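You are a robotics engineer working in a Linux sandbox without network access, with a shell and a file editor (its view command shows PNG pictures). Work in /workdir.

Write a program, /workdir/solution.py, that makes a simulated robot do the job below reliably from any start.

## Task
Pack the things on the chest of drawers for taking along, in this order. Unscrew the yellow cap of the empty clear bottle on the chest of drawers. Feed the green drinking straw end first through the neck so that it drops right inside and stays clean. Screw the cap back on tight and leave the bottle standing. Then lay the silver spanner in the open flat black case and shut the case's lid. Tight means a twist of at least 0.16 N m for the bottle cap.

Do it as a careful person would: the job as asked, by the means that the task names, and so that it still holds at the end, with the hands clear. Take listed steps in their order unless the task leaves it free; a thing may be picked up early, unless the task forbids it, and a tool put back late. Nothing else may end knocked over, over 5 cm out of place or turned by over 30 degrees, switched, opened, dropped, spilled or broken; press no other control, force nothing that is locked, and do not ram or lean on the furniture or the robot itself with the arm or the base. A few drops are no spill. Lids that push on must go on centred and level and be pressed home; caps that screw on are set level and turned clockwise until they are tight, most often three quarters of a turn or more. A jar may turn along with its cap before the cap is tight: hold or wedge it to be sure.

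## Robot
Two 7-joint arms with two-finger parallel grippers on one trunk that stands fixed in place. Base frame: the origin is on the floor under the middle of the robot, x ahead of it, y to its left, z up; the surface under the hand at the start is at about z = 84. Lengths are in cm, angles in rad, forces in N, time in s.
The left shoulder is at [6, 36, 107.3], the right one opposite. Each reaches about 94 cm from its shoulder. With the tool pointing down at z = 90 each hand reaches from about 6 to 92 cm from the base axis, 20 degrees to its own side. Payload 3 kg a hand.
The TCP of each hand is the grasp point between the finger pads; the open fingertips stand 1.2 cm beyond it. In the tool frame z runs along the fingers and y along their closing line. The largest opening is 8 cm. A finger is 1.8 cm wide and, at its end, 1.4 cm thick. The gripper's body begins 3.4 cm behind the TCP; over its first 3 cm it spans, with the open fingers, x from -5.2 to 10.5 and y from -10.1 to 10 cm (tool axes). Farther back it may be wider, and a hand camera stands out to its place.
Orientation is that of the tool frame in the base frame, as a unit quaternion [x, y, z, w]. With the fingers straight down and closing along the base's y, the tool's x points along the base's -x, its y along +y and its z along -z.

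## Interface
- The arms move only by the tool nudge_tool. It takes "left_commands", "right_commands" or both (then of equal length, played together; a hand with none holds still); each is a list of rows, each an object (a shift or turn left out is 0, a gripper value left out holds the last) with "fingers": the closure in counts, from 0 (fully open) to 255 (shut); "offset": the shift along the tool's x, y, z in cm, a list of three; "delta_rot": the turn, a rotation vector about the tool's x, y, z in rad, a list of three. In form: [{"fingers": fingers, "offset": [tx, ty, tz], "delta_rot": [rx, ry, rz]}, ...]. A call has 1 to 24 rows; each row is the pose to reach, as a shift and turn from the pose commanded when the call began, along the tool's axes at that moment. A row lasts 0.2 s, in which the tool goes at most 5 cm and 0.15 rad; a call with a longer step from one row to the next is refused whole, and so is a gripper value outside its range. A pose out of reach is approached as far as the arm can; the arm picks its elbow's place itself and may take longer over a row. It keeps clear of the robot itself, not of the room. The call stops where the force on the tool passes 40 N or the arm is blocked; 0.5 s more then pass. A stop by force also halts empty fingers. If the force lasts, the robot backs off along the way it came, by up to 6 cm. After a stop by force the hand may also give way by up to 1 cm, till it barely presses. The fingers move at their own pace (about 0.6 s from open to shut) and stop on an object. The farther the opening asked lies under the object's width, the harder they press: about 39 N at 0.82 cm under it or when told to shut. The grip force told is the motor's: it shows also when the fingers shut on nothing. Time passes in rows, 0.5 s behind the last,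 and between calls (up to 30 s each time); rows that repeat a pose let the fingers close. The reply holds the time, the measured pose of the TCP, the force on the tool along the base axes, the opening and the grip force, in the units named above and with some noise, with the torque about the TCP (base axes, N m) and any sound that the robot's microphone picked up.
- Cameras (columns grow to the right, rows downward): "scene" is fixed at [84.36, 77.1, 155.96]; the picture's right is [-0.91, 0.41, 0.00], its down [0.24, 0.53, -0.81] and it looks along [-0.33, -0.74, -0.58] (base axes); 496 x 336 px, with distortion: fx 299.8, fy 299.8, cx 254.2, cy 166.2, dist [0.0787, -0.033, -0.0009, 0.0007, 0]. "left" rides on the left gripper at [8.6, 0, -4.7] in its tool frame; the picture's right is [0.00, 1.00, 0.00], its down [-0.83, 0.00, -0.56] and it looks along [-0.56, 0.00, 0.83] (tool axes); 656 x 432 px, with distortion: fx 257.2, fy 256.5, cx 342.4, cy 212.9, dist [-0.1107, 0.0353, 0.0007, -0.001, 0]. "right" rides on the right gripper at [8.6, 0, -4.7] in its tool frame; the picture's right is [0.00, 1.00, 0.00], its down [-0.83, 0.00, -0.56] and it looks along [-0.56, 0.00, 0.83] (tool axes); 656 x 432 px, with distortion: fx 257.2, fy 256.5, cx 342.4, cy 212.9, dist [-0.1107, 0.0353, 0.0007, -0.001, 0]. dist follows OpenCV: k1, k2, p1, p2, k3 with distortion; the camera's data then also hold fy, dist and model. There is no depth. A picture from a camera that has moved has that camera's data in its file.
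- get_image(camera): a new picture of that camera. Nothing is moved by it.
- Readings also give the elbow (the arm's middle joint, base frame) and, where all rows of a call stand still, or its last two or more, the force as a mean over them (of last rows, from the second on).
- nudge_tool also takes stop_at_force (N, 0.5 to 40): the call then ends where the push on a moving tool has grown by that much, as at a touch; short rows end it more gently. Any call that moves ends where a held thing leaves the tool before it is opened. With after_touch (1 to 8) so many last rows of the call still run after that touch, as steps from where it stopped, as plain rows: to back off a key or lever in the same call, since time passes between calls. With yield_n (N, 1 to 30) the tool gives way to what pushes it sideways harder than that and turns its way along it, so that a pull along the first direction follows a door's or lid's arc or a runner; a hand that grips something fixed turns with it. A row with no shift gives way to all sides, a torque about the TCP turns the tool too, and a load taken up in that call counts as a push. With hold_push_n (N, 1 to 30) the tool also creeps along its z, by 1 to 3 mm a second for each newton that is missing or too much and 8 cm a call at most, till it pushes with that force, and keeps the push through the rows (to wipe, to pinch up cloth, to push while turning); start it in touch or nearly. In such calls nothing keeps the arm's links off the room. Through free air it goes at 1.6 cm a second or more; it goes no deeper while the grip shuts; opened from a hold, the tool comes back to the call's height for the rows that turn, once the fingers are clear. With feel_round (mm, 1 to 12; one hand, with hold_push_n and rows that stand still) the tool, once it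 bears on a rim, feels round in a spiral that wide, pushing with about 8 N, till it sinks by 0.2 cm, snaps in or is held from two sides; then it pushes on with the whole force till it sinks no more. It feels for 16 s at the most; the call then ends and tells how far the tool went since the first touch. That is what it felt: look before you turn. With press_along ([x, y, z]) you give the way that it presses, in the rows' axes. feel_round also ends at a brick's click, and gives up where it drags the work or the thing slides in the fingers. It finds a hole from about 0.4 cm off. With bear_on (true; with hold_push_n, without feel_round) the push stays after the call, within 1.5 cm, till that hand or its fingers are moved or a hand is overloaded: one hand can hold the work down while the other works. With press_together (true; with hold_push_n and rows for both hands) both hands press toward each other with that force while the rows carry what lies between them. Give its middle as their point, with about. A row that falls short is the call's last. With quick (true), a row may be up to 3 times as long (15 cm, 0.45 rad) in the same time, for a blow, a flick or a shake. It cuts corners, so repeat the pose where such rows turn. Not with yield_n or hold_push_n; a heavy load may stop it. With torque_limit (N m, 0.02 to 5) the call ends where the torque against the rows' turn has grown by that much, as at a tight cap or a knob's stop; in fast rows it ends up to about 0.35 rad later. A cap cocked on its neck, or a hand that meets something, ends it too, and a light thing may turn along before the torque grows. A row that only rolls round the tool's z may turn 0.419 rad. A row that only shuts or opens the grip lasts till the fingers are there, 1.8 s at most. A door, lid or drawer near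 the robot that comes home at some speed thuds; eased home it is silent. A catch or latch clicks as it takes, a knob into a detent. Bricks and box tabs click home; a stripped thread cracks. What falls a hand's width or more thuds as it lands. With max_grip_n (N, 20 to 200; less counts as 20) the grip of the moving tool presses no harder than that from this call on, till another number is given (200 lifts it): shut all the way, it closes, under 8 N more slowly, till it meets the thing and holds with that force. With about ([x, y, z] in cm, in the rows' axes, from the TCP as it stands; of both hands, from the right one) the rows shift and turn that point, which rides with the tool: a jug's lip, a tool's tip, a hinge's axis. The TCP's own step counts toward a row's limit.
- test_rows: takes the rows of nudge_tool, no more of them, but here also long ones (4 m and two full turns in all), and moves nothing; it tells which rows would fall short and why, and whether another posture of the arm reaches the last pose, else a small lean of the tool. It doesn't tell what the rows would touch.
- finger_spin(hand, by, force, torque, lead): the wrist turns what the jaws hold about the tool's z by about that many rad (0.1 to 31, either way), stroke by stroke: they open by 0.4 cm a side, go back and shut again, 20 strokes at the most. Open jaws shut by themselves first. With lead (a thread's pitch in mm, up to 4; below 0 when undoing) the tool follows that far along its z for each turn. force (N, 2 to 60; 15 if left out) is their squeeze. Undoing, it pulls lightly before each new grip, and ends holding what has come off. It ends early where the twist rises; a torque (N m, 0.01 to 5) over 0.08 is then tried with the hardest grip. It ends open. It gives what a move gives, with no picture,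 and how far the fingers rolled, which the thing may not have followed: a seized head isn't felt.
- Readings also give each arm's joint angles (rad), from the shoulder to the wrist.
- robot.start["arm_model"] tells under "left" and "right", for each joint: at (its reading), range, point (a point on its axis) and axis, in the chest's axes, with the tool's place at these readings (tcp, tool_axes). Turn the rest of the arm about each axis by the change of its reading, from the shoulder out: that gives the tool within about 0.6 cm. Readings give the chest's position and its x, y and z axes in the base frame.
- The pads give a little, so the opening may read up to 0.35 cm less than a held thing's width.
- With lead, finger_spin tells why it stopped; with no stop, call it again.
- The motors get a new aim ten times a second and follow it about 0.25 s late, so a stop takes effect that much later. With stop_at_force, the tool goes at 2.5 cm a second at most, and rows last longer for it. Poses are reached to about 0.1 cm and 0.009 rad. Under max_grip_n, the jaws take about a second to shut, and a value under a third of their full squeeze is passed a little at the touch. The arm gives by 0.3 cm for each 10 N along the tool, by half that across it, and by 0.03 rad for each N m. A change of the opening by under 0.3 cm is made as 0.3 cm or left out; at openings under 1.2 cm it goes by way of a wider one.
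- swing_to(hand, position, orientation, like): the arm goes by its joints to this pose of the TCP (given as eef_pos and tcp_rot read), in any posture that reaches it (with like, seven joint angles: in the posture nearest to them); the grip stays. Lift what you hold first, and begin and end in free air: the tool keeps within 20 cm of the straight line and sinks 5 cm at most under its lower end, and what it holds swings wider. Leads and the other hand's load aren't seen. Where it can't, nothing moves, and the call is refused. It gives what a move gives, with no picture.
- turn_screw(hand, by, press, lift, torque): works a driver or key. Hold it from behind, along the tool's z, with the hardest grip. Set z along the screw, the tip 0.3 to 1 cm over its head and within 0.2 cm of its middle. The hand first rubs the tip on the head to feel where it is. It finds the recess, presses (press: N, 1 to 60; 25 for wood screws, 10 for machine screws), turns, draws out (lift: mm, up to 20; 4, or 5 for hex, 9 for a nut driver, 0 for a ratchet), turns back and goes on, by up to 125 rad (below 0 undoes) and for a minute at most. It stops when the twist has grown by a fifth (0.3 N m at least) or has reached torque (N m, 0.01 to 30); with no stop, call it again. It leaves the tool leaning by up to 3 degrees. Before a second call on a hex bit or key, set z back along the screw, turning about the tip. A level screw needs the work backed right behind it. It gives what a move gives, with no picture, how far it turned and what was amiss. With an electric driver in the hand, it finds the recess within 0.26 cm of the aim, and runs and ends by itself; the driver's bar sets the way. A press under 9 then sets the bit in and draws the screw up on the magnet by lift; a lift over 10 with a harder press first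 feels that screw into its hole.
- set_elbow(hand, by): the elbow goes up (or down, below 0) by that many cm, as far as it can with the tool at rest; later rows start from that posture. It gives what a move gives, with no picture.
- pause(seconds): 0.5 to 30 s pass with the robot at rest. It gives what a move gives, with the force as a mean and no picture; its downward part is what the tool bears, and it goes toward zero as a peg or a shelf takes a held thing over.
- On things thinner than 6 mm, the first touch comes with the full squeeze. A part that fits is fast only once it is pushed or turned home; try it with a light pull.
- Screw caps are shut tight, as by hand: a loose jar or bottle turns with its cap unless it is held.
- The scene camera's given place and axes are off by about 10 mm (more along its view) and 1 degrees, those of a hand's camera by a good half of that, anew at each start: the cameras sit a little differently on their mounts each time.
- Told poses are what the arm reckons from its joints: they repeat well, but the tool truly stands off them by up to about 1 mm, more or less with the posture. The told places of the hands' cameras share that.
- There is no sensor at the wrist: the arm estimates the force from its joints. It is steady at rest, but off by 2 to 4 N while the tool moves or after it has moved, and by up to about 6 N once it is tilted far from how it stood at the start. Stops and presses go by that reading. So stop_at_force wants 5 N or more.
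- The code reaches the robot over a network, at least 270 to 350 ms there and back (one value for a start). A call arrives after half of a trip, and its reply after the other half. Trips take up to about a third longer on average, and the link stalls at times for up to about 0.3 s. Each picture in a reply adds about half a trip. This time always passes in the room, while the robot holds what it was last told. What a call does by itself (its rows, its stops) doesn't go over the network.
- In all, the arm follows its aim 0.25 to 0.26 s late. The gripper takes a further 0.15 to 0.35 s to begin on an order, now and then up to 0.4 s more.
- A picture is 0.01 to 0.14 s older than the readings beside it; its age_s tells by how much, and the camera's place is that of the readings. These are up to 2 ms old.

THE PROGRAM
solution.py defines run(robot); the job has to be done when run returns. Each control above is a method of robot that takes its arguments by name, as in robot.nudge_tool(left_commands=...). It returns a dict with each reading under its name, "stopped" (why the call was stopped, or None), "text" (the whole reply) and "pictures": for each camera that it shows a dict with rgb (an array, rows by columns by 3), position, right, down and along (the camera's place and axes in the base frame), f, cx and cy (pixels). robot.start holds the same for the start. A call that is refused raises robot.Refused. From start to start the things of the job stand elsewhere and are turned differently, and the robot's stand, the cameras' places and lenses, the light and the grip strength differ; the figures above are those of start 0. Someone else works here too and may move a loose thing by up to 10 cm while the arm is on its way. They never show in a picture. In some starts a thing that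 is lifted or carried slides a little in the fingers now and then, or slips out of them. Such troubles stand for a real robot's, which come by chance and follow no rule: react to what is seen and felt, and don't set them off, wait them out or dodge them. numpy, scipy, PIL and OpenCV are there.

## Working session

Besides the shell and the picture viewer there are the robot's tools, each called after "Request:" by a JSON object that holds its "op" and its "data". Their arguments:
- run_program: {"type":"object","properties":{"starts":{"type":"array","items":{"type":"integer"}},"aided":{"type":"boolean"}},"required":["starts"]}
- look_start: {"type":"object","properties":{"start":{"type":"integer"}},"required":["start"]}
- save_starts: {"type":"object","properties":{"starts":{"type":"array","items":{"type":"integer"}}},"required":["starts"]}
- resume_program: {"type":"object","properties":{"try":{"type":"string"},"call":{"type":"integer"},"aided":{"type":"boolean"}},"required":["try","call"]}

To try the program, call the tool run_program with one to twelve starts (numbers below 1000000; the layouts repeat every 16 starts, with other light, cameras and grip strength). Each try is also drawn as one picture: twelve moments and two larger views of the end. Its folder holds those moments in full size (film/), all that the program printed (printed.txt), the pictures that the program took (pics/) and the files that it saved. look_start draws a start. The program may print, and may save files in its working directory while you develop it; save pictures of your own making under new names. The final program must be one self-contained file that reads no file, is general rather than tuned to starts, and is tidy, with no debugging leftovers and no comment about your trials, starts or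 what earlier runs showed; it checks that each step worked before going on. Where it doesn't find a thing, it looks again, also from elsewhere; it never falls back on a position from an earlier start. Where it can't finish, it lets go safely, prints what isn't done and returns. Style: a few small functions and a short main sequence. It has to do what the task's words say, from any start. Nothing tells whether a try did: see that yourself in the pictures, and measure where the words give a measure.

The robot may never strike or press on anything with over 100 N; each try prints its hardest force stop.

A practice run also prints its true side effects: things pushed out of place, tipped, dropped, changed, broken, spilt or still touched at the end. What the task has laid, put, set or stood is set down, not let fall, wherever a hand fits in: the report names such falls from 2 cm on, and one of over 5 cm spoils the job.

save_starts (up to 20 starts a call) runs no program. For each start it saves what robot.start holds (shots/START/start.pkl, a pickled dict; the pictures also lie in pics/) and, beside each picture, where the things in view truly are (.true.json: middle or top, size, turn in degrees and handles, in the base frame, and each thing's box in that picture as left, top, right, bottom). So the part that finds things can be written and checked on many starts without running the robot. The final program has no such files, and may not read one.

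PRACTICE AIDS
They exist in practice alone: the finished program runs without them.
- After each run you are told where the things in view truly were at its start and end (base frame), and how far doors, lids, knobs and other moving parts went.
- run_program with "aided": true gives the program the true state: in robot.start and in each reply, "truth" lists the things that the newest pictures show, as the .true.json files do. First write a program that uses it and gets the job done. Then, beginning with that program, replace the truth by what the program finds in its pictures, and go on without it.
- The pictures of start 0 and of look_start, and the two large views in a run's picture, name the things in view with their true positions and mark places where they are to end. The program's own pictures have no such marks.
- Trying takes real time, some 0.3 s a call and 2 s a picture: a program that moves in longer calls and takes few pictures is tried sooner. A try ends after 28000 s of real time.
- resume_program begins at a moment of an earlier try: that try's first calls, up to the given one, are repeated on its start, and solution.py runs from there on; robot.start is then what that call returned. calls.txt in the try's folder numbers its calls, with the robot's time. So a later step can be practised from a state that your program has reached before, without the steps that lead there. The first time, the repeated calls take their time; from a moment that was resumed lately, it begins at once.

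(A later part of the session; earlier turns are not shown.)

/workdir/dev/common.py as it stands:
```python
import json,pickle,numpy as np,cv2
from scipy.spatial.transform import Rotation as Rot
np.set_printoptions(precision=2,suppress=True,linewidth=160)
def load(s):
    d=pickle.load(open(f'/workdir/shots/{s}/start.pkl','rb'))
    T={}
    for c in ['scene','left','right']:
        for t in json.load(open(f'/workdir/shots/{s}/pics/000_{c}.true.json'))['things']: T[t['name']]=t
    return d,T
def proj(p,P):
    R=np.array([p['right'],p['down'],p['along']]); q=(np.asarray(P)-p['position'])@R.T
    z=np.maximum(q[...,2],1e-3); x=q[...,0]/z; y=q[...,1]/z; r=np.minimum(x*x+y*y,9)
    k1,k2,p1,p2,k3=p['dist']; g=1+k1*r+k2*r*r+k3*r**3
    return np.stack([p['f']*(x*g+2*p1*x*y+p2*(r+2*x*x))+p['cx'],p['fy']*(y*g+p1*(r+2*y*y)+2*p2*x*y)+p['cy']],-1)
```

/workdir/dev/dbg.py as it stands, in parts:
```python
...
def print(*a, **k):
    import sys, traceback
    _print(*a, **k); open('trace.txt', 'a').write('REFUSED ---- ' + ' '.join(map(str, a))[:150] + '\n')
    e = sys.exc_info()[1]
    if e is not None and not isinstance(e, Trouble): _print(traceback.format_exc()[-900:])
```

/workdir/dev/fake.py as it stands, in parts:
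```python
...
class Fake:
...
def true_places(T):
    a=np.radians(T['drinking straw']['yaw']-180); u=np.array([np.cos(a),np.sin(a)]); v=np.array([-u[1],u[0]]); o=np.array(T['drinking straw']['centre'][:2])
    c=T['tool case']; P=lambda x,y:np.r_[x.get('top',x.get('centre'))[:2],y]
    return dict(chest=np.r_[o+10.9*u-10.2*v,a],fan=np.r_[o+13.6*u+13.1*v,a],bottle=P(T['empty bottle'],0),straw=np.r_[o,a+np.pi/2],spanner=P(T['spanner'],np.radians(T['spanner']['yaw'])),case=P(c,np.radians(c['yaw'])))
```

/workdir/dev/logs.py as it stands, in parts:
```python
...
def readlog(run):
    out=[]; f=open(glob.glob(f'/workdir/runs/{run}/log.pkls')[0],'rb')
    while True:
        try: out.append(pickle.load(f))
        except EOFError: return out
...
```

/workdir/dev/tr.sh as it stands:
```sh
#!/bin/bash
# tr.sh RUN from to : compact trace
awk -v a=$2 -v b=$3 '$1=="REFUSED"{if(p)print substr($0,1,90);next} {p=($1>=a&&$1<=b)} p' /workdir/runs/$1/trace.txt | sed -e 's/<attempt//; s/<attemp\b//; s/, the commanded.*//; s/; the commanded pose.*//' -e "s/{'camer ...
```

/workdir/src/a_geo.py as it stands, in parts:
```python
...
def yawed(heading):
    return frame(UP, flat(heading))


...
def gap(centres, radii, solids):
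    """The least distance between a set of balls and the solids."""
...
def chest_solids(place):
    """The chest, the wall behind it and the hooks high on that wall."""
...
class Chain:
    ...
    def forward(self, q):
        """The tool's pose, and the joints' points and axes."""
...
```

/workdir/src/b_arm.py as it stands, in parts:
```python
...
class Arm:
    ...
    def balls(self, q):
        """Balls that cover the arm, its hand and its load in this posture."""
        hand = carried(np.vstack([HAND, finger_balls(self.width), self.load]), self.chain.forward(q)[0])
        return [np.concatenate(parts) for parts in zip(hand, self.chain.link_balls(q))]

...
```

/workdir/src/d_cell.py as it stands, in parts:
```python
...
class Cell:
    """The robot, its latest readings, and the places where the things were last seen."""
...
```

Request:
{"op": "run_program", "data": {"starts": [17,18,19,23,25,26,27,28,29,30,31,32], "aided": true}}

```text
start 17: the program ran to its end; ended at 423 s after 194 calls; force stops 1, the hardest at 112 N; side effects: none; picture: runs/018_start17/film.png
truly, at the start (base frame, cm): empty bottle middle [83.2, -7.7, 95.2], turned -27.0 degrees; drinking straw middle [77.6, 21.0, 84.3], turned 135.0 degrees; spare bottle top [83.2, -7.7, 84.4], turned -27.0 degrees; spanner middle [41.7, -4.8, 84.3], turned -120.0 degrees; tool case top [58.3, -17.0, 84.4], turned -40.0 degrees; tool case lid middle [65.0, -9.1, 92.8], turned to 115.0 degrees (shut 0.0, open 115.0)
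truly, at the end (base frame, cm): empty bottle middle [83.3, -7.8, 95.2], turned -31.0 degrees; drinking straw middle [83.4, -7.9, 95.1], turned 122.0 degrees; spare bottle top [83.3, -7.8, 84.4], turned -31.0 degrees; tool case lid middle [56.9, -19.1, 88.6], turned to -0.0 degrees (shut 0.0, open 115.0); tool case middle [57.0, -19.0, 85.7], turned -39.0 degrees; bottle cap middle [83.3, -7.8, 106.0], turned -29.0 degrees
truly, parts that move: tool case lid turns from 0 (shut) to 115 (open) degrees: 115 at the start, -0 to 115 on the way, -0 at the end; desk fan vanes turns from 0 (shut) to 180 (open) degrees: 0 at the start, 0 to 0 on the way, 0 at the end; top chest drawer slides from 0 (shut) to 343 (open) mm: 0 at the start, 0 to 0 on the way, 0 at the end; desk fan speed dial turns from 0 (shut) to 120 (open) degrees: 0 at the start, 0 to 0 on the way, 0 at the end
unscrew_cap: stopped (right hand): the force on the tool passed its limit at 112 N (the readings are from after the stop); the commanded pose is now the measured one
Done.

start 18: the program ran to its end; ended at 339 s after 157 calls; force stops 0; side effects: none; picture: runs/018_start18/film.png
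truly, at the start (base frame, cm): empty bottle middle [74.8, -8.8, 95.2], turned 48.0 degrees; drinking straw middle [81.1, 17.5, 84.3], turned 135.0 degrees; spare bottle top [74.8, -8.8, 84.4], turned 48.0 degrees; spanner middle [56.7, -1.0, 84.3], turned 127.0 degrees; tool case top [62.8, -23.9, 84.4], turned 147.0 degrees; tool case lid middle [57.2, -32.6, 92.8], turned to 115.0 degrees (shut 0.0, open 115.0); bottle cap middle [74.8, -8.8, 106.0], turned 48.0 degrees
truly, at the end (base frame, cm): empty bottle middle [75.1, -9.4, 95.2], turned 33.0 degrees; drinking straw middle [75.1, -9.4, 95.1], turned 164.0 degrees; spare bottle top [75.1, -9.4, 84.4], turned 33.0 degrees; tool case top [62.8, -23.9, 84.4], turned 147.0 degrees; tool case lid middle [62.8, -23.8, 88.6], turned to -0.0 degrees (shut 0.0, open 115.0); bottle cap middle [75.1, -9.4, 106.0], turned -131.0 degrees; tool case middle [62.8, -23.9, 85.7], turned 147.0 degrees; desk fan plug middle [102.3, -9.0, 104.0], turned -135.0 degrees; top chest drawer middle [77.4, 7.4, 71.4], slid to 0.0 (shut 0.0, open 34.3)
truly, parts that move: tool case lid turns from 0 (shut) to 115 (open) degrees: 115 at the start, -0 to 115 on the way, -0 at the end; desk fan vanes turns from 0 (shut) to 180 (open) degrees: 0 at the start, 0 to 0 on the way, 0 at the end; top chest drawer slides from 0 (shut) to 343 (open) mm: 0 at the start, 0 to 0 on the way, 0 at the end; desk fan speed dial turns from 0 (shut) to 120 (open) degrees: 0 at the start, 0 to 0 on the way, 0 at the end; second chest drawer slides from 0 (shut) to 343 (open) mm: 0 at the start, 0 to 0 on the way, 0 at the end
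Done.

start 19: the program ran to its end; ended at 353 s after 167 calls; force stops 0; side effects: spanner was dropped, not set down; spanner doesn't lie flat; spanner was let fall 15 cm into its place; picture: runs/018_start19/film.png
truly, at the start (base frame, cm): empty bottle middle [58.3, 11.4, 95.2], turned -76.0 degrees; drinking straw middle [77.6, 21.0, 84.3], turned 135.0 degrees; spare bottle top [58.3, 11.4, 84.4], turned -76.0 degrees; spanner middle [44.3, -4.1, 84.3], turned -121.0 degrees; tool case top [67.8, -9.7, 84.4], turned 36.0 degrees; tool case lid middle [61.8, -1.3, 92.8], turned to 115.0 degrees (shut 0.0, open 115.0); bottle cap middle [58.3, 11.4, 106.0], turned -76.0 degrees
truly, at the end (base frame, cm): empty bottle middle [58.5, 11.3, 95.2], turned -90.0 degrees; drinking straw middle [58.6, 10.9, 95.1], turned 111.0 degrees; spare bottle top [58.5, 11.3, 84.4], turned -90.0 degrees; spanner middle [60.1, -10.3, 86.8], turned -141.0 degrees; tool case top [67.8, -9.6, 84.4], turned 35.0 degrees; tool case lid middle [61.8, -1.2, 92.8], turned to 115.0 degrees (shut 0.0, open 115.0); bottle cap middle [58.5, 11.3, 106.0], turned 90.0 degrees; tool case middle [67.8, -9.6, 85.7], turned 35.0 degrees
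truly, parts that move: tool case lid turns from 0 (shut) to 115 (open) degrees: 115 at the start, 115 to 115 on the way, 115 at the end; desk fan vanes turns from 0 (shut) to 180 (open) degrees: 0 at the start, 0 to 0 on the way, 0 at the end; top chest drawer slides from 0 (shut) to 343 (open) mm: 0 at the start, 0 to 0 on the way, 0 at the end; desk fan speed dial turns from 0 (shut) to 120 (open) degrees: 0 at the start, 0 to 0 on the way, 0 at the end; second chest drawer slides from 0 (shut) to 343 (open) mm: 0 at the start, 0 to 0 on the way, 0 at the end
unscrew_cap: the bottle has moved
lay_spanner: stopped (right hand): the held thing left the tool; the commanded pose is now the measured one
lay_spanner: no hand can get at the spanner
lay_spanner: no hand can get at the spanner
lay_spanner: no hand can get at the spanner
lay_spanner: no hand can get at the spanner
lay_spanner: no hand can get at the spanner
lay_spanner: no hand can get at the spanner
lay_spanner: no hand can get at the spanner
Not done: lay_spanner, lower_lid, latch_lid, put_case_back

start 23: the program ran to its end; ended at 429 s after 193 calls; force stops 0; side effects: tool case was pushed out of place; picture: runs/018_start23/film.png
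truly, at the start (base frame, cm): empty bottle middle [62.5, 58.1, 95.2], turned 162.0 degrees; drinking straw middle [35.0, 69.7, 84.3], turned 180.0 degrees; spare bottle top [62.5, 58.1, 84.4], turned 162.0 degrees; spanner middle [33.2, 38.8, 84.3], turned 118.0 degrees; tool case top [55.4, 34.4, 84.4], turned -82.0 degrees; tool case lid middle [65.6, 35.9, 92.8], turned to 115.0 degrees (shut 0.0, open 115.0); bottle cap middle [62.5, 58.1, 106.0], turned 162.0 degrees
truly, at the end (base frame, cm): empty bottle middle [59.4, 58.3, 95.2], turned 160.0 degrees; drinking straw middle [59.5, 58.3, 95.1], turned 158.0 degrees; spare bottle top [59.4, 58.3, 84.4], turned 160.0 degrees; tool case lid middle [44.2, 33.0, 88.6], turned to -0.0 degrees (shut 0.0, open 115.0); tool case middle [44.3, 33.0, 85.7], turned -80.0 degrees; bottle cap middle [59.4, 58.3, 106.0], turned 150.0 degrees; top chest drawer middle [39.5, 60.0, 71.4], slid to 0.0 (shut 0.0, open 34.3); desk fan plug middle [68.7, 66.0, 104.0], turned -90.0 degrees; desk fan vanes middle [46.4, 83.3, 110.5], turned to 0.0 degrees (shut 0.0, open 180.0)
truly, parts that move: tool case lid turns from 0 (shut) to 115 (open) degrees: 115 at the start, -0 to 115 on the way, -0 at the end; desk fan vanes turns from 0 (shut) to 180 (open) degrees: 0 at the start, 0 to 0 on the way, 0 at the end; top chest drawer slides from 0 (shut) to 343 (open) mm: 0 at the start, 0 to 0 on the way, 0 at the end; desk fan speed dial turns from 0 (shut) to 120 (open) degrees: 0 at the start, 0 to 0 on the way, 0 at the end; second chest drawer slides from 0 (shut) to 343 (open) mm: 0 at the start, 0 to 0 on the way, 0 at the end
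quence by non-int of type 'numpy.bool'
Traceback (most recent call last):
  File "solution.py", line 1454, in attempt
    step(cell)
    ~~~~^^^^^^
  File "solution.py", line 1415, in put_case_back
    slide_case(cell, distance - .7)
    ~~~~~~~~~~^^^^^^^^^^^^^^^^^^^^^
  File "solution.py", line 1340, in slide_case
    options = slide_ways(-2.5, distance - 5.2) if distance < 0 else slide_ways(-10.5, distance - 7.3)
                                                                    ~~~~~~~~~~^^^^^^^^^^^^^^^^^^^^^^^
  File "solution.py", line 962, in slide_ways
    return ways('case', options, 0., ('tray', 'spanner') + ('lid',) * (end > start))
                                                           ~~~~~~~~~^~~~~~~~~~~~~~~
TypeError: can't multiply sequence by non-int of type 'numpy.bool'

put_case_back: can't multiply sequence by non-int of type 'numpy.bool'
Traceback (most recent call last):
  File "solution.py", line 1454, in attempt
    step(cell)
    ~~~~^^^^^^
  File "solution.py", line 1415, in put_case_back
    slide_case(cell, distance - .7)
    ~~~~~~~~~~^^^^^^^^^^^^^^^^^^^^^
  File "solution.py", line 1340, in slide_case
    options = slide_ways(-2.5, distance - 5.2) if distance < 0 else slide_ways(-10.5, distance - 7.3)
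                                                                    ~~~~~~~~~~^^^^^^^^^^^^^^^^^^^^^^^
  File "solution.py", line 962, in slide_ways
    return ways('case', options, 0., ('tray', 'spanner') + ('lid',) * (end > start))
                                                           ~~~~~~~~~^~~~~~~~~~~~~~~
TypeError: can't multiply sequence by non-int of type 'numpy.bool'

put_case_back: can't multiply sequence by non-int of type 'numpy.bool'
Traceback (most recent call last):
  File "solution.py", line 1454, in attempt
    step(cell)
    ~~~~^^^^^^
  File "solution.py", line 1415, in put_case_back
    slide_case(cell, distance - .7)
    ~~~~~~~~~~^^^^^^^^^^^^^^^^^^^^^
  File "solution.py", line 1340, in slide_case
    options = slide_ways(-2.5, distance - 5.2) if distance < 0 else slide_ways(-10.5, distance - 7.3)
                                                                    ~~~~~~~~~~^^^^^^^^^^^^^^^^^^^^^^^
  File "solution.py", line 962, in slide_ways
    return ways('case', options, 0., ('tray', 'spanner') + ('lid',) * (end > start))
                                                           ~~~~~~~~~^~~~~~~~~~~~~~~
TypeError: can't multiply sequence by non-int of type 'numpy.bool'

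Not done: put_case_back

start 25: the program ran to its end; ended at 398 s after 183 calls; force stops 0; side effects: tool case was pushed out of place; picture: runs/018_start25/film.png
truly, at the start (base frame, cm): empty bottle middle [74.0, -1.5, 95.2], turned -146.0 degrees; drinking straw middle [77.6, 21.0, 84.3], turned 135.0 degrees; spare bottle top [74.0, -1.5, 84.4], turned -146.0 degrees; spanner middle [56.8, -9.6, 84.3], turned -129.0 degrees; tool case top [67.0, -17.5, 84.4], turned -140.0 degrees; tool case lid middle [73.7, -25.4, 92.8], turned to 115.0 degrees (shut 0.0, open 115.0); bottle cap middle [74.0, -1.5, 106.0], turned -146.0 degrees
truly, at the end (base frame, cm): empty bottle middle [74.0, -1.4, 95.2], turned -142.0 degrees; drinking straw middle [73.8, -1.0, 95.1], turned 120.0 degrees; spare bottle top [74.0, -1.4, 84.4], turned -142.0 degrees; tool case top [61.3, -10.6, 84.4], turned -135.0 degrees; tool case lid middle [61.2, -10.6, 88.6], turned to -0.0 degrees (shut 0.0, open 115.0); bottle cap middle [74.0, -1.4, 106.0], turned 35.0 degrees; tool case middle [61.3, -10.6, 85.7], turned -135.0 degrees; top chest drawer middle [73.9, 11.0, 71.4], slid to 0.0 (shut 0.0, open 34.3); desk fan plug middle [98.8, -5.5, 104.0], turned -135.0 degrees
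truly, parts that move: tool case lid turns from 0 (shut) to 115 (open) degrees: 115 at the start, -0 to 115 on the way, -0 at the end; desk fan vanes turns from 0 (shut) to 180 (open) degrees: 0 at the start, 0 to 0 on the way, 0 at the end; top chest drawer slides from 0 (shut) to 343 (open) mm: 0 at the start, 0 to 0 on the way, 0 at the end; desk fan speed dial turns from 0 (shut) to 120 (open) degrees: 0 at the start, 0 to 0 on the way, 0 at the end; second chest drawer slides from 0 (shut) to 343 (open) mm: 0 at the start, 0 to 0 on the way, 0 at the end
quence by non-int of type 'numpy.bool'
Traceback (most recent call last):
  File "solution.py", line 1454, in attempt
    step(cell)
    ~~~~^^^^^^
  File "solution.py", line 1415, in put_case_back
    slide_case(cell, distance - .7)
    ~~~~~~~~~~^^^^^^^^^^^^^^^^^^^^^
  File "solution.py", line 1340, in slide_case
    options = slide_ways(-2.5, distance - 5.2) if distance < 0 else slide_ways(-10.5, distance - 7.3)
                                                                    ~~~~~~~~~~^^^^^^^^^^^^^^^^^^^^^^^
  File "solution.py", line 962, in slide_ways
    return ways('case', options, 0., ('tray', 'spanner') + ('lid',) * (end > start))
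                                                           ~~~~~~~~~^~~~~~~~~~~~~~~
TypeError: can't multiply sequence by non-int of type 'numpy.bool'

put_case_back: can't multiply sequence by non-int of type 'numpy.bool'
Traceback (most recent call last):
  File "solution.py", line 1454, in attempt
    step(cell)
    ~~~~^^^^^^
  File "solution.py", line 1415, in put_case_back
    slide_case(cell, distance - .7)
    ~~~~~~~~~~^^^^^^^^^^^^^^^^^^^^^
  File "solution.py", line 1340, in slide_case
    options = slide_ways(-2.5, distance - 5.2) if distance < 0 else slide_ways(-10.5, distance - 7.3)
                                                                    ~~~~~~~~~~^^^^^^^^^^^^^^^^^^^^^^^
  File "solution.py", line 962, in slide_ways
    return ways('case', options, 0., ('tray', 'spanner') + ('lid',) * (end > start))
                                                           ~~~~~~~~~^~~~~~~~~~~~~~~
TypeError: can't multiply sequence by non-int of type 'numpy.bool'

put_case_back: can't multiply sequence by non-int of type 'numpy.bool'
Traceback (most recent call last):
  File "solution.py", line 1454, in attempt
    step(cell)
    ~~~~^^^^^^
  File "solution.py", line 1415, in put_case_back
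    slide_case(cell, distance - .7)
    ~~~~~~~~~~^^^^^^^^^^^^^^^^^^^^^
  File "solution.py", line 1340, in slide_case
    options = slide_ways(-2.5, distance - 5.2) if distance < 0 else slide_ways(-10.5, distance - 7.3)
                                                                    ~~~~~~~~~~^^^^^^^^^^^^^^^^^^^^^^^
  File "solution.py", line 962, in slide_ways
    return ways('case', options, 0., ('tray', 'spanner') + ('lid',) * (end > start))
                                                           ~~~~~~~~~^~~~~~~~~~~~~~~
TypeError: can't multiply sequence by non-int of type 'numpy.bool'

Not done: put_case_back

start 26: the program ran to its end; ended at 430 s after 202 calls; force stops 0; side effects: none; picture: runs/018_start26/film.png
truly, at the start (base frame, cm): empty bottle middle [63.6, 7.8, 95.2], turned -29.0 degrees; drinking straw middle [81.1, 17.5, 84.3], turned 135.0 degrees; spare bottle top [63.6, 7.8, 84.4], turned -29.0 degrees; spanner middle [75.4, -3.1, 84.3], turned -35.0 degrees; tool case top [69.7, -19.0, 84.4], turned -85.0 degrees; tool case lid middle [80.0, -18.2, 92.8], turned to 115.0 degrees (shut 0.0, open 115.0); bottle cap middle [63.6, 7.8, 106.0], turned -29.0 degrees
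truly, at the end (base frame, cm): empty bottle middle [63.6, 7.8, 95.2], turned -37.0 degrees; drinking straw middle [63.5, 8.2, 95.1], turned 118.0 degrees; spare bottle top [63.6, 7.8, 84.4], turned -37.0 degrees; tool case lid middle [66.9, -19.6, 88.6], turned to -0.0 degrees (shut 0.0, open 115.0); tool case middle [66.9, -19.6, 85.7], turned -83.0 degrees; bottle cap middle [63.6, 7.8, 106.0], turned -39.0 degrees; desk fan plug middle [102.3, -9.0, 104.0], turned -135.0 degrees; top chest drawer middle [77.4, 7.4, 71.4], slid to 0.0 (shut 0.0, open 34.3)
truly, parts that move: tool case lid turns from 0 (shut) to 115 (open) degrees: 115 at the start, -0 to 115 on the way, -0 at the end; desk fan vanes turns from 0 (shut) to 180 (open) degrees: 0 at the start, 0 to 0 on the way, 0 at the end; top chest drawer slides from 0 (shut) to 343 (open) mm: 0 at the start, 0 to 0 on the way, 0 at the end; desk fan speed dial turns from 0 (shut) to 120 (open) degrees: 0 at the start, 0 to 0 on the way, 0 at the end; second chest drawer slides from 0 (shut) to 343 (open) mm: 0 at the start, 0 to 0 on the way, 0 at the end
Done.

start 27: the program ran to its end; ended at 420 s after 206 calls; force stops 0; side effects: none; picture: runs/018_start27/film.png
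truly, at the start (base frame, cm): empty bottle middle [63.2, 9.5, 95.2], turned 119.0 degrees; drinking straw middle [77.6, 21.0, 84.3], turned 135.0 degrees; spare bottle top [63.2, 9.5, 84.4], turned 119.0 degrees; spanner middle [46.0, -6.4, 84.3], turned 61.0 degrees; tool case top [71.9, -13.6, 84.4], turned 91.0 degrees; tool case lid middle [61.6, -13.8, 92.8], turned to 115.0 degrees (shut 0.0, open 115.0); bottle cap middle [63.2, 9.5, 106.0], turned 119.0 degrees
truly, at the end (base frame, cm): empty bottle middle [63.5, 9.7, 95.2], turned 132.0 degrees; drinking straw middle [64.2, 9.6, 95.1], turned -179.0 degrees; spare bottle top [63.5, 9.7, 84.4], turned 132.0 degrees; tool case top [72.6, -13.2, 84.4], turned 92.0 degrees; tool case lid middle [72.7, -13.2, 88.6], turned to -0.0 degrees (shut 0.0, open 115.0); tool case middle [72.6, -13.2, 85.7], turned 92.0 degrees; desk fan plug middle [98.8, -5.5, 104.0], turned -135.0 degrees; bottle cap middle [63.5, 9.7, 106.0], turned -76.0 degrees; desk fan cord middle [101.4, 0.9, 87.8]; top chest drawer middle [73.9, 11.0, 71.4], slid to 0.0 (shut 0.0, open 34.3); desk fan middle [98.7, 20.2, 103.9], turned -125.0 degrees; desk fan vanes middle [95.3, 22.6, 110.5], turned to 0.0 degrees (shut 0.0, open 180.0); desk fan speed dial middle [92.9, 24.2, 88.7], turned to 0.0 degrees (shut 0.0, open 120.0)
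truly, parts that move: tool case lid turns from 0 (shut) to 115 (open) degrees: 115 at the start, -0 to 115 on the way, -0 at the end; desk fan vanes turns from 0 (shut) to 180 (open) degrees: 0 at the start, 0 to 0 on the way, 0 at the end; top chest drawer slides from 0 (shut) to 343 (open) mm: 0 at the start, 0 to 0 on the way, 0 at the end; desk fan speed dial turns from 0 (shut) to 120 (open) degrees: 0 at the start, 0 to 0 on the way, 0 at the end; second chest drawer slides from 0 (shut) to 343 (open) mm: 0 at the start, 0 to 0 on the way, 0 at the end
screw_cap_on: the bottle has moved
lay_spanner: the spanner has moved
Done.

start 28: the program ran to its end; ended at 408 s after 178 calls; force stops 0; side effects: none; picture: runs/018_start28/film.png
truly, at the start (base frame, cm): empty bottle middle [73.4, -1.7, 95.2], turned -28.0 degrees; drinking straw middle [81.1, 17.5, 84.3], turned 135.0 degrees; spare bottle top [73.4, -1.7, 84.4], turned -28.0 degrees; spanner middle [55.4, -6.2, 84.3], turned 14.0 degrees; tool case top [65.8, -14.8, 84.4], turned -135.0 degrees; tool case lid middle [73.1, -22.2, 92.8], turned to 115.0 degrees (shut 0.0, open 115.0); bottle cap middle [73.4, -1.7, 106.0], turned -28.0 degrees
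truly, at the end (base frame, cm): empty bottle middle [73.3, -1.5, 95.2], turned -47.0 degrees; drinking straw middle [73.4, -1.5, 95.1], turned 96.0 degrees; spare bottle top [73.3, -1.5, 84.4], turned -47.0 degrees; tool case top [63.8, -12.0, 84.4], turned -138.0 degrees; tool case lid middle [63.7, -12.0, 88.6], turned to -0.0 degrees (shut 0.0, open 115.0); bottle cap middle [73.3, -1.5, 106.0], turned 120.0 degrees; tool case middle [63.8, -12.0, 85.7], turned -138.0 degrees; desk fan plug middle [102.3, -9.0, 104.0], turned -135.0 degrees
truly, parts that move: tool case lid turns from 0 (shut) to 115 (open) degrees: 115 at the start, -0 to 115 on the way, -0 at the end; desk fan vanes turns from 0 (shut) to 180 (open) degrees: 0 at the start, 0 to 0 on the way, 0 at the end; top chest drawer slides from 0 (shut) to 343 (open) mm: 0 at the start, 0 to 0 on the way, 0 at the end; desk fan speed dial turns from 0 (shut) to 120 (open) degrees: 0 at the start, 0 to 0 on the way, 0 at the end; second chest drawer slides from 0 (shut) to 343 (open) mm: 0 at the start, 0 to 0 on the way, 0 at the end
Done.

start 29: the program ran to its end; ended at 494 s after 226 calls; force stops 1, the hardest at 104 N; side effects: none; picture: runs/018_start29/film.png
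truly, at the start (base frame, cm): empty bottle middle [82.0, -7.1, 95.2], turned -55.0 degrees; drinking straw middle [81.1, 17.5, 84.3], turned 135.0 degrees; spare bottle top [82.0, -7.1, 84.4], turned -55.0 degrees; spanner middle [65.3, -3.9, 84.3], turned -74.0 degrees; tool case top [63.3, -25.5, 84.4], turned 155.0 degrees; tool case lid middle [59.0, -34.9, 92.8], turned to 115.0 degrees (shut 0.0, open 115.0)
truly, at the end (base frame, cm): empty bottle middle [82.4, -7.2, 95.2], turned -49.0 degrees; drinking straw middle [82.7, -7.1, 95.1], turned 118.0 degrees; spare bottle top [82.4, -7.2, 84.4], turned -49.0 degrees; tool case top [63.4, -25.4, 84.4], turned 155.0 degrees; tool case lid middle [63.5, -25.4, 88.6], turned to -0.0 degrees (shut 0.0, open 115.0); tool case middle [63.4, -25.4, 85.7], turned 155.0 degrees; bottle cap middle [82.4, -7.2, 106.0], turned -49.0 degrees; desk fan plug middle [102.3, -9.0, 104.0], turned -135.0 degrees; top chest drawer middle [77.4, 7.4, 71.4], slid to 0.0 (shut 0.0, open 34.3)
truly, parts that move: tool case lid turns from 0 (shut) to 115 (open) degrees: 115 at the start, -0 to 115 on the way, -0 at the end; desk fan vanes turns from 0 (shut) to 180 (open) degrees: 0 at the start, 0 to 0 on the way, 0 at the end; top chest drawer slides from 0 (shut) to 343 (open) mm: 0 at the start, 0 to 0 on the way, 0 at the end; desk fan speed dial turns from 0 (shut) to 120 (open) degrees: 0 at the start, 0 to 0 on the way, 0 at the end; second chest drawer slides from 0 (shut) to 343 (open) mm: 0 at the start, 0 to 0 on the way, 0 at the end
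unscrew_cap: stopped (right hand): the force on the tool passed its limit at 104 N (the readings are from after the stop); the commanded pose is now the measured one
feed_straw: the straw is not to be seen in the hand
Done.

start 30: the program ran to its end; ended at 369 s after 169 calls; force stops 0; side effects: none; picture: runs/018_start30/film.png
truly, at the start (base frame, cm): empty bottle middle [81.1, 12.0, 95.2], turned -22.0 degrees; drinking straw middle [77.6, 28.1, 84.3], turned 135.0 degrees; spare bottle top [81.1, 12.0, 84.4], turned -22.0 degrees; spanner middle [59.9, 16.3, 84.3], turned -88.0 degrees; tool case top [68.9, -4.0, 84.4], turned 166.0 degrees; tool case lid middle [66.4, -14.0, 92.8], turned to 115.0 degrees (shut 0.0, open 115.0)
truly, at the end (base frame, cm): empty bottle middle [81.0, 11.8, 95.2], turned -18.0 degrees; drinking straw middle [81.0, 12.0, 95.1], turned 110.0 degrees; spare bottle top [81.0, 11.8, 84.4], turned -18.0 degrees; tool case top [68.9, -3.9, 84.4], turned 166.0 degrees; tool case lid middle [69.0, -3.8, 88.6], turned to -0.0 degrees (shut 0.0, open 115.0); bottle cap middle [81.0, 11.8, 106.0], turned -179.0 degrees; tool case middle [68.9, -3.9, 85.7], turned 166.0 degrees; desk fan plug middle [98.8, 1.6, 104.0], turned -135.0 degrees; desk fan cord middle [101.4, 7.9, 87.8]; top chest drawer middle [73.9, 18.0, 71.4], slid to 0.0 (shut 0.0, open 34.3); desk fan vanes middle [95.3, 29.7, 110.5], turned to 0.0 degrees (shut 0.0, open 180.0); desk fan middle [98.7, 27.3, 103.9], turned -125.0 degrees; desk fan speed dial middle [92.9, 31.3, 88.7], turned to 0.0 degrees (shut 0.0, open 120.0)
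truly, parts that move: tool case lid turns from 0 (shut) to 115 (open) degrees: 115 at the start, -0 to 115 on the way, -0 at the end; desk fan vanes turns from 0 (shut) to 180 (open) degrees: 0 at the start, 0 to 0 on the way, 0 at the end; top chest drawer slides from 0 (shut) to 343 (open) mm: 0 at the start, 0 to 0 on the way, 0 at the end; desk fan speed dial turns from 0 (shut) to 120 (open) degrees: 0 at the start, 0 to 0 on the way, 0 at the end; second chest drawer slides from 0 (shut) to 343 (open) mm: 0 at the start, 0 to 0 on the way, 0 at the end
Done.

start 31: the program ran to its end; ended at 438 s after 200 calls; force stops 0; side effects: none; picture: runs/018_start31/film.png
truly, at the start (base frame, cm): empty bottle middle [70.4, 9.8, 95.2], turned 35.0 degrees; drinking straw middle [74.0, 24.5, 84.3], turned 135.0 degrees; spare bottle top [70.4, 9.8, 84.4], turned 35.0 degrees; spanner middle [43.6, 4.7, 84.3], turned -104.0 degrees; tool case top [57.1, -15.1, 84.4], turned 122.0 degrees; tool case lid middle [48.4, -20.6, 92.8], turned to 115.0 degrees (shut 0.0, open 115.0); bottle cap middle [70.4, 9.8, 106.0], turned 35.0 degrees; desk fan vanes middle [91.7, 26.1, 110.5], turned to 0.0 degrees (shut 0.0, open 180.0)
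truly, at the end (base frame, cm): empty bottle middle [70.4, 9.9, 95.2], turned 18.0 degrees; drinking straw middle [70.4, 10.0, 95.1], turned 127.0 degrees; spare bottle top [70.4, 9.9, 84.4], turned 18.0 degrees; tool case top [57.2, -15.1, 84.4], turned 122.0 degrees; tool case lid middle [57.2, -15.1, 88.6], turned to -0.0 degrees (shut 0.0, open 115.0); tool case middle [57.2, -15.1, 85.7], turned 122.0 degrees; bottle cap middle [70.4, 9.9, 106.0], turned -159.0 degrees; desk fan plug middle [95.3, -1.9, 104.0], turned -135.0 degrees
truly, parts that move: tool case lid turns from 0 (shut) to 115 (open) degrees: 115 at the start, -0 to 115 on the way, -0 at the end; desk fan vanes turns from 0 (shut) to 180 (open) degrees: 0 at the start, 0 to 0 on the way, 0 at the end; top chest drawer slides from 0 (shut) to 343 (open) mm: 0 at the start, 0 to 0 on the way, 0 at the end; desk fan speed dial turns from 0 (shut) to 120 (open) degrees: 0 at the start, 0 to 0 on the way, 0 at the end; second chest drawer slides from 0 (shut) to 343 (open) mm: 0 at the start, 0 to 0 on the way, 0 at the end
lay_spanner: the spanner has moved
Done.

start 32: the program ran to its end; ended at 303 s after 176 calls; force stops 0; side effects: green straw broken; picture: runs/018_start32/film.png
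truly, at the start (base frame, cm): empty bottle middle [65.0, 5.4, 95.2], turned 145.0 degrees; drinking straw middle [74.0, 24.5, 84.3], turned 135.0 degrees; spare bottle top [65.0, 5.4, 84.4], turned 145.0 degrees; spanner middle [58.5, 18.2, 84.3], turned 62.0 degrees; tool case top [56.5, -10.4, 84.4], turned -119.0 degrees; tool case lid middle [65.6, -15.4, 92.8], turned to 115.0 degrees (shut 0.0, open 115.0); bottle cap middle [65.0, 5.4, 106.0], turned 145.0 degrees
truly, at the end (base frame, cm): empty bottle middle [64.9, 5.4, 95.2], turned 146.0 degrees; drinking straw middle [74.1, 24.5, 84.3], turned 136.0 degrees; spare bottle top [64.9, 5.4, 84.4], turned 146.0 degrees; spanner middle [58.5, 18.2, 84.3], turned 62.0 degrees; tool case top [56.5, -10.4, 84.4], turned -119.0 degrees; tool case lid middle [65.6, -15.4, 92.8], turned to 115.0 degrees (shut 0.0, open 115.0); bottle cap middle [46.7, 0.3, 84.7], turned -33.0 degrees; tool case middle [56.5, -10.4, 85.7], turned -119.0 degrees; desk fan speed dial middle [89.4, 27.8, 88.7], turned to 0.0 degrees (shut 0.0, open 120.0); top chest drawer middle [70.3, 14.5, 71.4], slid to 0.0 (shut 0.0, open 34.3); desk fan middle [95.2, 23.8, 103.9], turned -125.0 degrees; desk fan vanes middle [91.7, 26.1, 110.5], turned to 0.0 degrees (shut 0.0, open 180.0); desk fan plug middle [95.3, -1.9, 104.0], turned -135.0 degrees; desk fan cord middle [97.8, 4.4, 87.8]
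truly, parts that move: tool case lid turns from 0 (shut) to 115 (open) degrees: 115 at the start, 115 to 115 on the way, 115 at the end; desk fan vanes turns from 0 (shut) to 180 (open) degrees: 0 at the start, 0 to 0 on the way, 0 at the end; top chest drawer slides from 0 (shut) to 343 (open) mm: 0 at the start, 0 to 0 on the way, 0 at the end; desk fan speed dial turns from 0 (shut) to 120 (open) degrees: 0 at the start, 0 to 0 on the way, 0 at the end; second chest drawer slides from 0 (shut) to 343 (open) mm: 0 at the start, 0 to 0 on the way, 0 at the end
feed_straw: the fingers have missed the straw
feed_straw: the fingers have missed the straw
feed_straw: the fingers have missed the straw
feed_straw: the fingers have missed the straw
feed_straw: the fingers have missed the straw
feed_straw: the fingers have missed the straw
feed_straw: the fingers have missed the straw
feed_straw: the fingers have missed the straw
Not done: feed_straw, screw_cap_on, put_bottle_back, lay_spanner, lower_lid, latch_lid, put_case_back
```

```bash
cd /workdir && for r in 018_start17 018_start29; do n=$(grep -m1 "passed its limit" runs/$r/trace.txt | cut -d' ' -f1); dev/tr.sh $r $((n-9)) $((n+5)) 210; echo; done
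```

```text
38 t82.6 move<approach<carry_bottle<make_workable<hold_bottle<unscrew R  [82.1,-7.81,110.76] F[-2.7,1.3,-0.8] w7.99 g0.0 
39 t82.6 picture<look_again<approach<carry_bottle<make_workab R [82.1,-7.81,110.76] F[-2.7,1.3,-0.8] w7.99 g0.0  pic16
40 t84.4 move<carry_bottle<make_workable<hold_bottle<unscrew_cap<atte R  [83.14,-7.56,106.44] F[-1.6,1.9,0.0] w7.99 g0.0 
41 t87.3 grip<carry_bottle<make_workable<hold_bottle<unscrew_cap<atte R {max_grip_n: 25} [83.13,-7.55,106.46] F[-1.7,1.9,0.0] w3.02 g23.0 
42 t93.0 move<carry_bottle<make_workable<hold_bottle<unscrew_cap<atte R  [53.62,3.94,107.74] F[-0.5,1.6,-0.4] w3.02 g22.8 
43 t95.8 move<touch<carry_bottle<make_workable<hold_bottle<unscr R {stop_at_force: 5} [53.61,3.96,106.45] F[-1.0,1.1,0.9] w3.02 g22.7 {stopped: "row 10 (right hand): FORCE
44 t97.7 grip<let_go<carry_bottle<make_workable<hold_bottle<unscrew_c R [53.61,3.96,106.46] F[-0.8,1.1,0.8] w7.99 g0.1 
45 t99.5 move<withdraw<let_go<carry_bottle<make_workable<hold_bottle< R  [50.86,3.87,117.91] F[-1.8,1.2,-0.7] w7.99 g0.0 
46 t99.5 picture<look_again<carry_bottle<make_workable<hold_b R [50.86,3.87,117.91] F[-1.8,1.2,-0.7] w7.99 g0.0  pic17
47 t102.7 swing<park<hold_bottle<unscrew_cap R  [45.23,-37.3,135.45] F[-0.5,2.8,0.0] w7.99 g0.1 {stopped: stopped (right hand): the force on the tool passed its limit at 112 N (the readings are from after the s
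REFUSED ---- unscrew_cap: stopped (right hand): the force on the tool passed its limit at 
48 t104.5 swing<park<hold_bottle<unscrew_cap R  [19.97,-50.06,137.95] F[-0.8,-0.1,-0.1] w7.99 g0.2 {stops so far: 1,the hardest at 112 N} dq0.01
49 t108.5 swing<approach<hold_bottle<unscrew_cap L  [59.34,13.74,100.97] F[2.8,1.3,3.6] w7.99 g0.1 {stops so far: 1,the hardest at 112 N} dq0.05
50 t109.6 move<approach<hold_bottle<unscrew_cap L  [59.34,13.74,100.97] F[2.9,1.3,3.6] w7.99 g0.1 {stops so far: 1,the hardest at 112 N}
51 t109.6 picture<look_again<approach<hold_bottle<unscrew_cap< L [59.34,13.74,100.97] F[2.9,1.3,3.6] w7.99 g0.1  pic18
52 t111.6 move<approach<hold_bottle<unscrew_cap L  [56.88,9.55,98.6] F[-0.9,0.5,1.5] w7.99 g0.1 {stops so far: 1,the hardest at 112 N}

40 t81.9 move<approach<carry_bottle<make_workable<hold_bottle<unscrew R  [80.95,-7.29,110.88] F[-0.5,-2.6,0.5] w8.0 g0.1 
41 t81.9 picture<look_again<approach<carry_bottle<make_workab R [80.95,-7.29,110.88] F[-0.5,-2.6,0.5] w8.0 g0.1  pic16
42 t83.9 move<carry_bottle<make_workable<hold_bottle<unscrew_cap<atte R  [82.26,-7.02,106.52] F[0.1,-2.1,-0.8] w8.0 g0.1 
43 t87.1 grip<carry_bottle<make_workable<hold_bottle<unscrew_cap<atte R {max_grip_n: 25} [82.26,-7.09,106.43] F[0.7,-1.7,-1.0] w3.04 g25.1 
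44 t92.8 move<carry_bottle<make_workable<hold_bottle<unscrew_cap<atte R  [55.09,-5.35,107.67] F[-0.8,-4.1,-2.3] w3.04 g25.1 
45 t95.7 move<touch<carry_bottle<make_workable<hold_bottle<unscr R {stop_at_force: 5} [55.07,-5.39,106.43] F[0.3,-3.0,-1.2] w3.04 g24.6 {stopped: "row 10 (right hand): FORCE
46 t97.6 grip<let_go<carry_bottle<make_workable<hold_bottle<unscrew_c R [55.07,-5.39,106.43] F[0.4,-3.3,-1.5] w7.97 g0.1 
47 t99.6 move<withdraw<let_go<carry_bottle<make_workable<hold_bottle< R  [52.38,-6.05,117.86] F[1.0,-1.5,-1.7] w7.97 g0.0 
48 t99.6 picture<look_again<carry_bottle<make_workable<hold_b R [52.38,-6.05,117.86] F[1.0,-1.5,-1.7] w7.97 g0.0  pic17
49 t102.4 swing<park<hold_bottle<unscrew_cap R  [44.06,-49.0,132.2] F[-0.8,0.7,-0.7] w7.97 g0.0 {stopped: stopped (right hand): the force on the tool passed its limit at 104 N (the readings are from after the s
REFUSED ---- unscrew_cap: stopped (right hand): the force on the tool passed its limit at 
50 t104.3 swing<park<hold_bottle<unscrew_cap R  [19.97,-59.98,137.99] F[-0.5,-2.9,-0.4] w7.97 g0.1 {stops so far: 1,the hardest at 104 N} dq0.03
51 t108.0 swing<approach<hold_bottle<unscrew_cap L  [60.91,4.56,100.96] F[-1.1,2.5,5.7] w8.0 g0.0 {stops so far: 1,the hardest at 104 N} dq0.04
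52 t109.1 move<approach<hold_bottle<unscrew_cap L  [60.82,4.57,101.1] F[-1.2,2.6,5.5] w8.0 g0.0 {stops so far: 1,the hardest at 104 N}
53 t109.1 picture<look_again<approach<hold_bottle<unscrew_cap< L [60.82,4.57,101.1] F[-1.2,2.6,5.5] w8.0 g0.0  pic18
54 t111.3 move<approach<hold_bottle<unscrew_cap L  [58.12,-0.07,98.46] F[-1.5,1.3,4.6] w8.0 g0.0 {stops so far: 1,the hardest at 104 N}
```

```bash
cd /workdir && grep -h "pinch" runs/018_start32/trace.txt | awk '{for(i=1;i<=NF;i++) if($i ~ /^w[0-9]/) printf "%s %s | ", $i, $(i+1)}' | cut -c1-500; echo; grep heard runs/018_start32/trace.txt | cut -c1-200; for r in runs/018_*; do echo -n "$r: "; grep -h "pinch" $r/trace.txt | grep -v "w1\.[0-9]* g" | awk '{for(i=1;i<=NF;i++) if($i ~ /^w[0-9]/) printf "%s %s | ", $i, $(i+1)}' | cut -c1-150; echo; done
```

```text
w1.3 g0.1 | w0.61 g0.6 | w1.22 g0.0 | w0.65 g0.0 | w1.24 g0.1 | w0.69 g0.0 | w1.29 g0.0 | w0.61 g1.6 | w1.22 g0.0 | w0.65 g0.1 | w1.24 g0.1 | w0.69 g0.0 | w1.29 g0.0 | w0.53 g0.1 | w1.22 g0.1 | w0.65 g0.0 | w1.24 g0.0 | w0.68 g0.0 | w1.27 g0.1 | w0.55 g0.1 | w1.24 g0.0 | w0.51 g0.1 | w1.22 g0.1 | w0.61 g0.2 | w1.22 g0.1 | w0.63 g0.0 | w1.23 g0.1 | w0.68 g0.1 | w1.27 g0.1 | w0.54 g0.0 | w1.24 g0.0 | w0.68 g0.2 | w1.27 g0.1 | w0.55 g0.0 | w1.24 g0.1 | w0.69 g0.1 | w1.29 g0.1 | w0.58 g0.0 | w1.27 g

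runs/018_start17: w0.68 g0.1 | w0.58 g1.5 | 

runs/018_start18: w0.67 g0.1 | w0.58 g1.7 | 

runs/018_start19: w0.63 g0.5 | w0.63 g0.1 | w0.69 g0.0 | w0.59 g0.9 | 

runs/018_start23: w0.66 g0.0 | w0.56 g1.8 | 

runs/018_start25: w0.6 g1.4 | 

runs/018_start26: w0.55 g1.6 | 

runs/018_start27: w0.67 g0.1 | w0.59 g0.7 | 

runs/018_start28: w0.66 g0.1 | w0.56 g1.3 | 

runs/018_start29: w0.64 g0.2 | w0.67 g0.0 | w0.55 g1.7 | 

runs/018_start30: w0.57 g1.1 | 

runs/018_start31: w0.67 g0.2 | w0.58 g1.5 | 

runs/018_start32: w0.61 g0.6 | w0.65 g0.0 | w0.69 g0.0 | w0.61 g1.6 | w0.65 g0.1 | w0.69 g0.0 | w0.53 g0.1 | w0.65 g0.0 | w0.68 g0.0 | w0.55 g0.1 | w0.51 g0.1 | w0.61 g
```

```bash
cd /workdir && ls runs/018_start17/film runs/018_start29/film | tr '\n' ' '; cd dev; cat > t_hit.py <<'E'
from logs import *
from fake import *
for run,pic,hit,goal in (('018_start17',17,[45.23,-37.3,135.45],None),('018_start29',17,[44.06,-49.0,132.2],None)):
    log=readlog(run); n=int(run.split('start')[1]); r=Fake(n%16,Chain); c=Cell(r); c.read.update(log[pic]['read']); c.places=log[pic]['places']
    ch=c.places['chest']; tp=true_places(r.T); print('chest',ch,'true',tp['chest'])
    loc=lambda p:np.r_[(np.array(p)[:2]-ch[:2])@yawed(ch[2])[:2,:2],p[2]]
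    q0=c.right.q; q1=np.array(log[pic+1]['read']['right_joint angles']); print(q0,q1); print('hit local',loc(hit))
    for s in np.linspace(0,1,9):
        q=q0+s*(q1-q0); T=c.right.chain.forward(q)[0]; B,R=c.right.balls(q); L=np.array([loc(b) for b in B]); i=(L[:,0]+R).argmax()
        print(f'{s:.2f}',T[:3,3],loc(T[:3,3]),'z',T[:3,2],'nearest wall',i,L[i],R[i],'gap',gap(B,R,chest_solids(ch)))
E
python t_hit.py
```

```text
runs/018_start17/film: 00_0s.png 01_14s.png 02_36s.png 03_70s.png 04_93s.png 05_116s.png 06_170s.png 07_201s.png 08_236s.png 09_312s.png 10_366s.png 11_423s.png  runs/018_start29/film: 00_0s.png 01_14s.png 02_43s.png 03_71s.png 04_93s.png 05_123s.png 06_183s.png 07_227s.png 08_270s.png 09_344s.png 10_428s.png 11_494s.png chest [77.65  6.05 -0.79] true [78.09  6.08 -0.79]
[ 0.63 -0.03  0.15  1.91 -0.28  1.03  0.9 ] [-0.37 -0.91 -0.14  1.98 -0.13  2.07  0.28]
hit local [  8.11 -53.52 135.45]
0.00 [ 50.78   3.91 117.82] [-17.34 -20.64 117.82] z [ 0.34  0.   -0.94] nearest wall 29 [-20.59 -73.27 139.13] 10.0 gap 27.79019212273537
0.12 [ 53.59  -6.33 122.07] [ -8.08 -25.82 122.07] z [ 0.32 -0.08 -0.94] nearest wall 0 [ -4.56 -33.18 127.63] 2.15 gap 20.51904246271415
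0.25 [ 53.89 -16.5  125.94] [ -0.63 -32.75 125.94] z [ 0.27 -0.14 -0.95] nearest wall 0 [  2.   -40.26 131.79] 2.15 gap 13.214822743392931
0.38 [ 51.85 -26.02 129.33] [  4.72 -40.88 129.33] z [ 0.21 -0.18 -0.96] nearest wall 14 [  6.67 -39.27 136.38] 2.1 gap 8.433403360941144
0.50 [ 47.77 -34.37 132.19] [  7.8  -49.65 132.19] z [ 0.15 -0.19 -0.97] nearest wall 14 [ 10.21 -48.12 139.12] 2.1 gap 4.885162005606981
0.62 [ 42.07 -41.15 134.5 ] [  8.63 -58.47 134.5 ] z [ 0.09 -0.17 -0.98] nearest wall 14 [ 11.54 -57.17 141.27] 2.1 gap 3.556894287928445
0.75 [ 35.21 -46.09 136.22] [  7.33 -66.83 136.22] z [ 0.04 -0.12 -0.99] nearest wall 14 [ 10.74 -65.88 142.82] 2.1 gap 4.362424007325467
0.88 [ 27.69 -49.05 137.37] [  4.16 -74.25 137.37] z [ 0.01 -0.07 -1.  ] nearest wall 14 [  8.01 -73.77 143.78] 2.1 gap 7.093347096634512
1.00 [ 20.02 -50.01 137.94] [ -0.54 -80.4  137.94] z [ 0.  0. -1.] nearest wall 14 [  3.66 -80.46 144.14] 2.1 gap 11.444104052370216
chest [81.33  2.62 -0.78] true [81.59  2.58 -0.79]
[ 0.36 -0.22  0.22  2.14 -0.08  0.89  0.37] [-0.42 -0.75 -0.29  1.88 -0.21  1.99  0.08]
hit local [ 10.   -62.87 132.2 ]
0.00 [ 52.39  -6.08 117.9 ] [-14.37 -26.58 117.9 ] z [ 0.33  0.09 -0.94] nearest wall 0 [ -8.26 -32.37 123.06] 2.15 gap 25.058333555913944
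0.12 [ 54.48 -15.3  121.35] [ -6.39 -31.64 121.35] z [ 0.32  0.   -0.95] nearest wall 0 [ -1.18 -37.96 126.86] 2.15 gap 17.38029290213109
0.25 [ 54.5  -24.61 124.68] [  0.2  -38.22 124.68] z [ 0.28 -0.07 -0.96] nearest wall 0 [  4.51 -44.96 130.48] 2.15 gap 11.02177380078668
0.38 [ 52.49 -33.57 127.82] [  5.1  -45.99 127.82] z [ 0.23 -0.12 -0.97] nearest wall 0 [  8.55 -53.05 133.8 ] 2.15 gap 6.502552411223025
0.50 [ 48.59 -41.75 130.67] [  8.1  -54.54 130.67] z [ 0.17 -0.14 -0.97] nearest wall 0 [ 10.75 -61.86 136.75] 2.15 gap 4.301913533230461
0.62 [ 43.04 -48.75 133.16] [  9.1  -63.42 133.16] z [ 0.11 -0.14 -0.98] nearest wall 14 [ 11.85 -61.79 139.93] 2.1 gap 3.2460208726177764
0.75 [ 36.15 -54.26 135.23] [  8.11 -72.18 135.23] z [ 0.06 -0.11 -0.99] nearest wall 14 [ 11.41 -70.96 141.84] 2.1 gap 3.6900638047878593
0.88 [ 28.33 -58.05 136.83] [  5.24 -80.39 136.83] z [ 0.02 -0.07 -1.  ] nearest wall 14 [  9.03 -79.74 143.26] 2.1 gap 6.065058407834448
1.00 [ 19.98 -59.98 137.94] [  0.68 -87.65 137.94] z [-0.  0. -1.] nearest wall 14 [  4.89 -87.73 144.14] 2.1 gap 10.212554700393499
```

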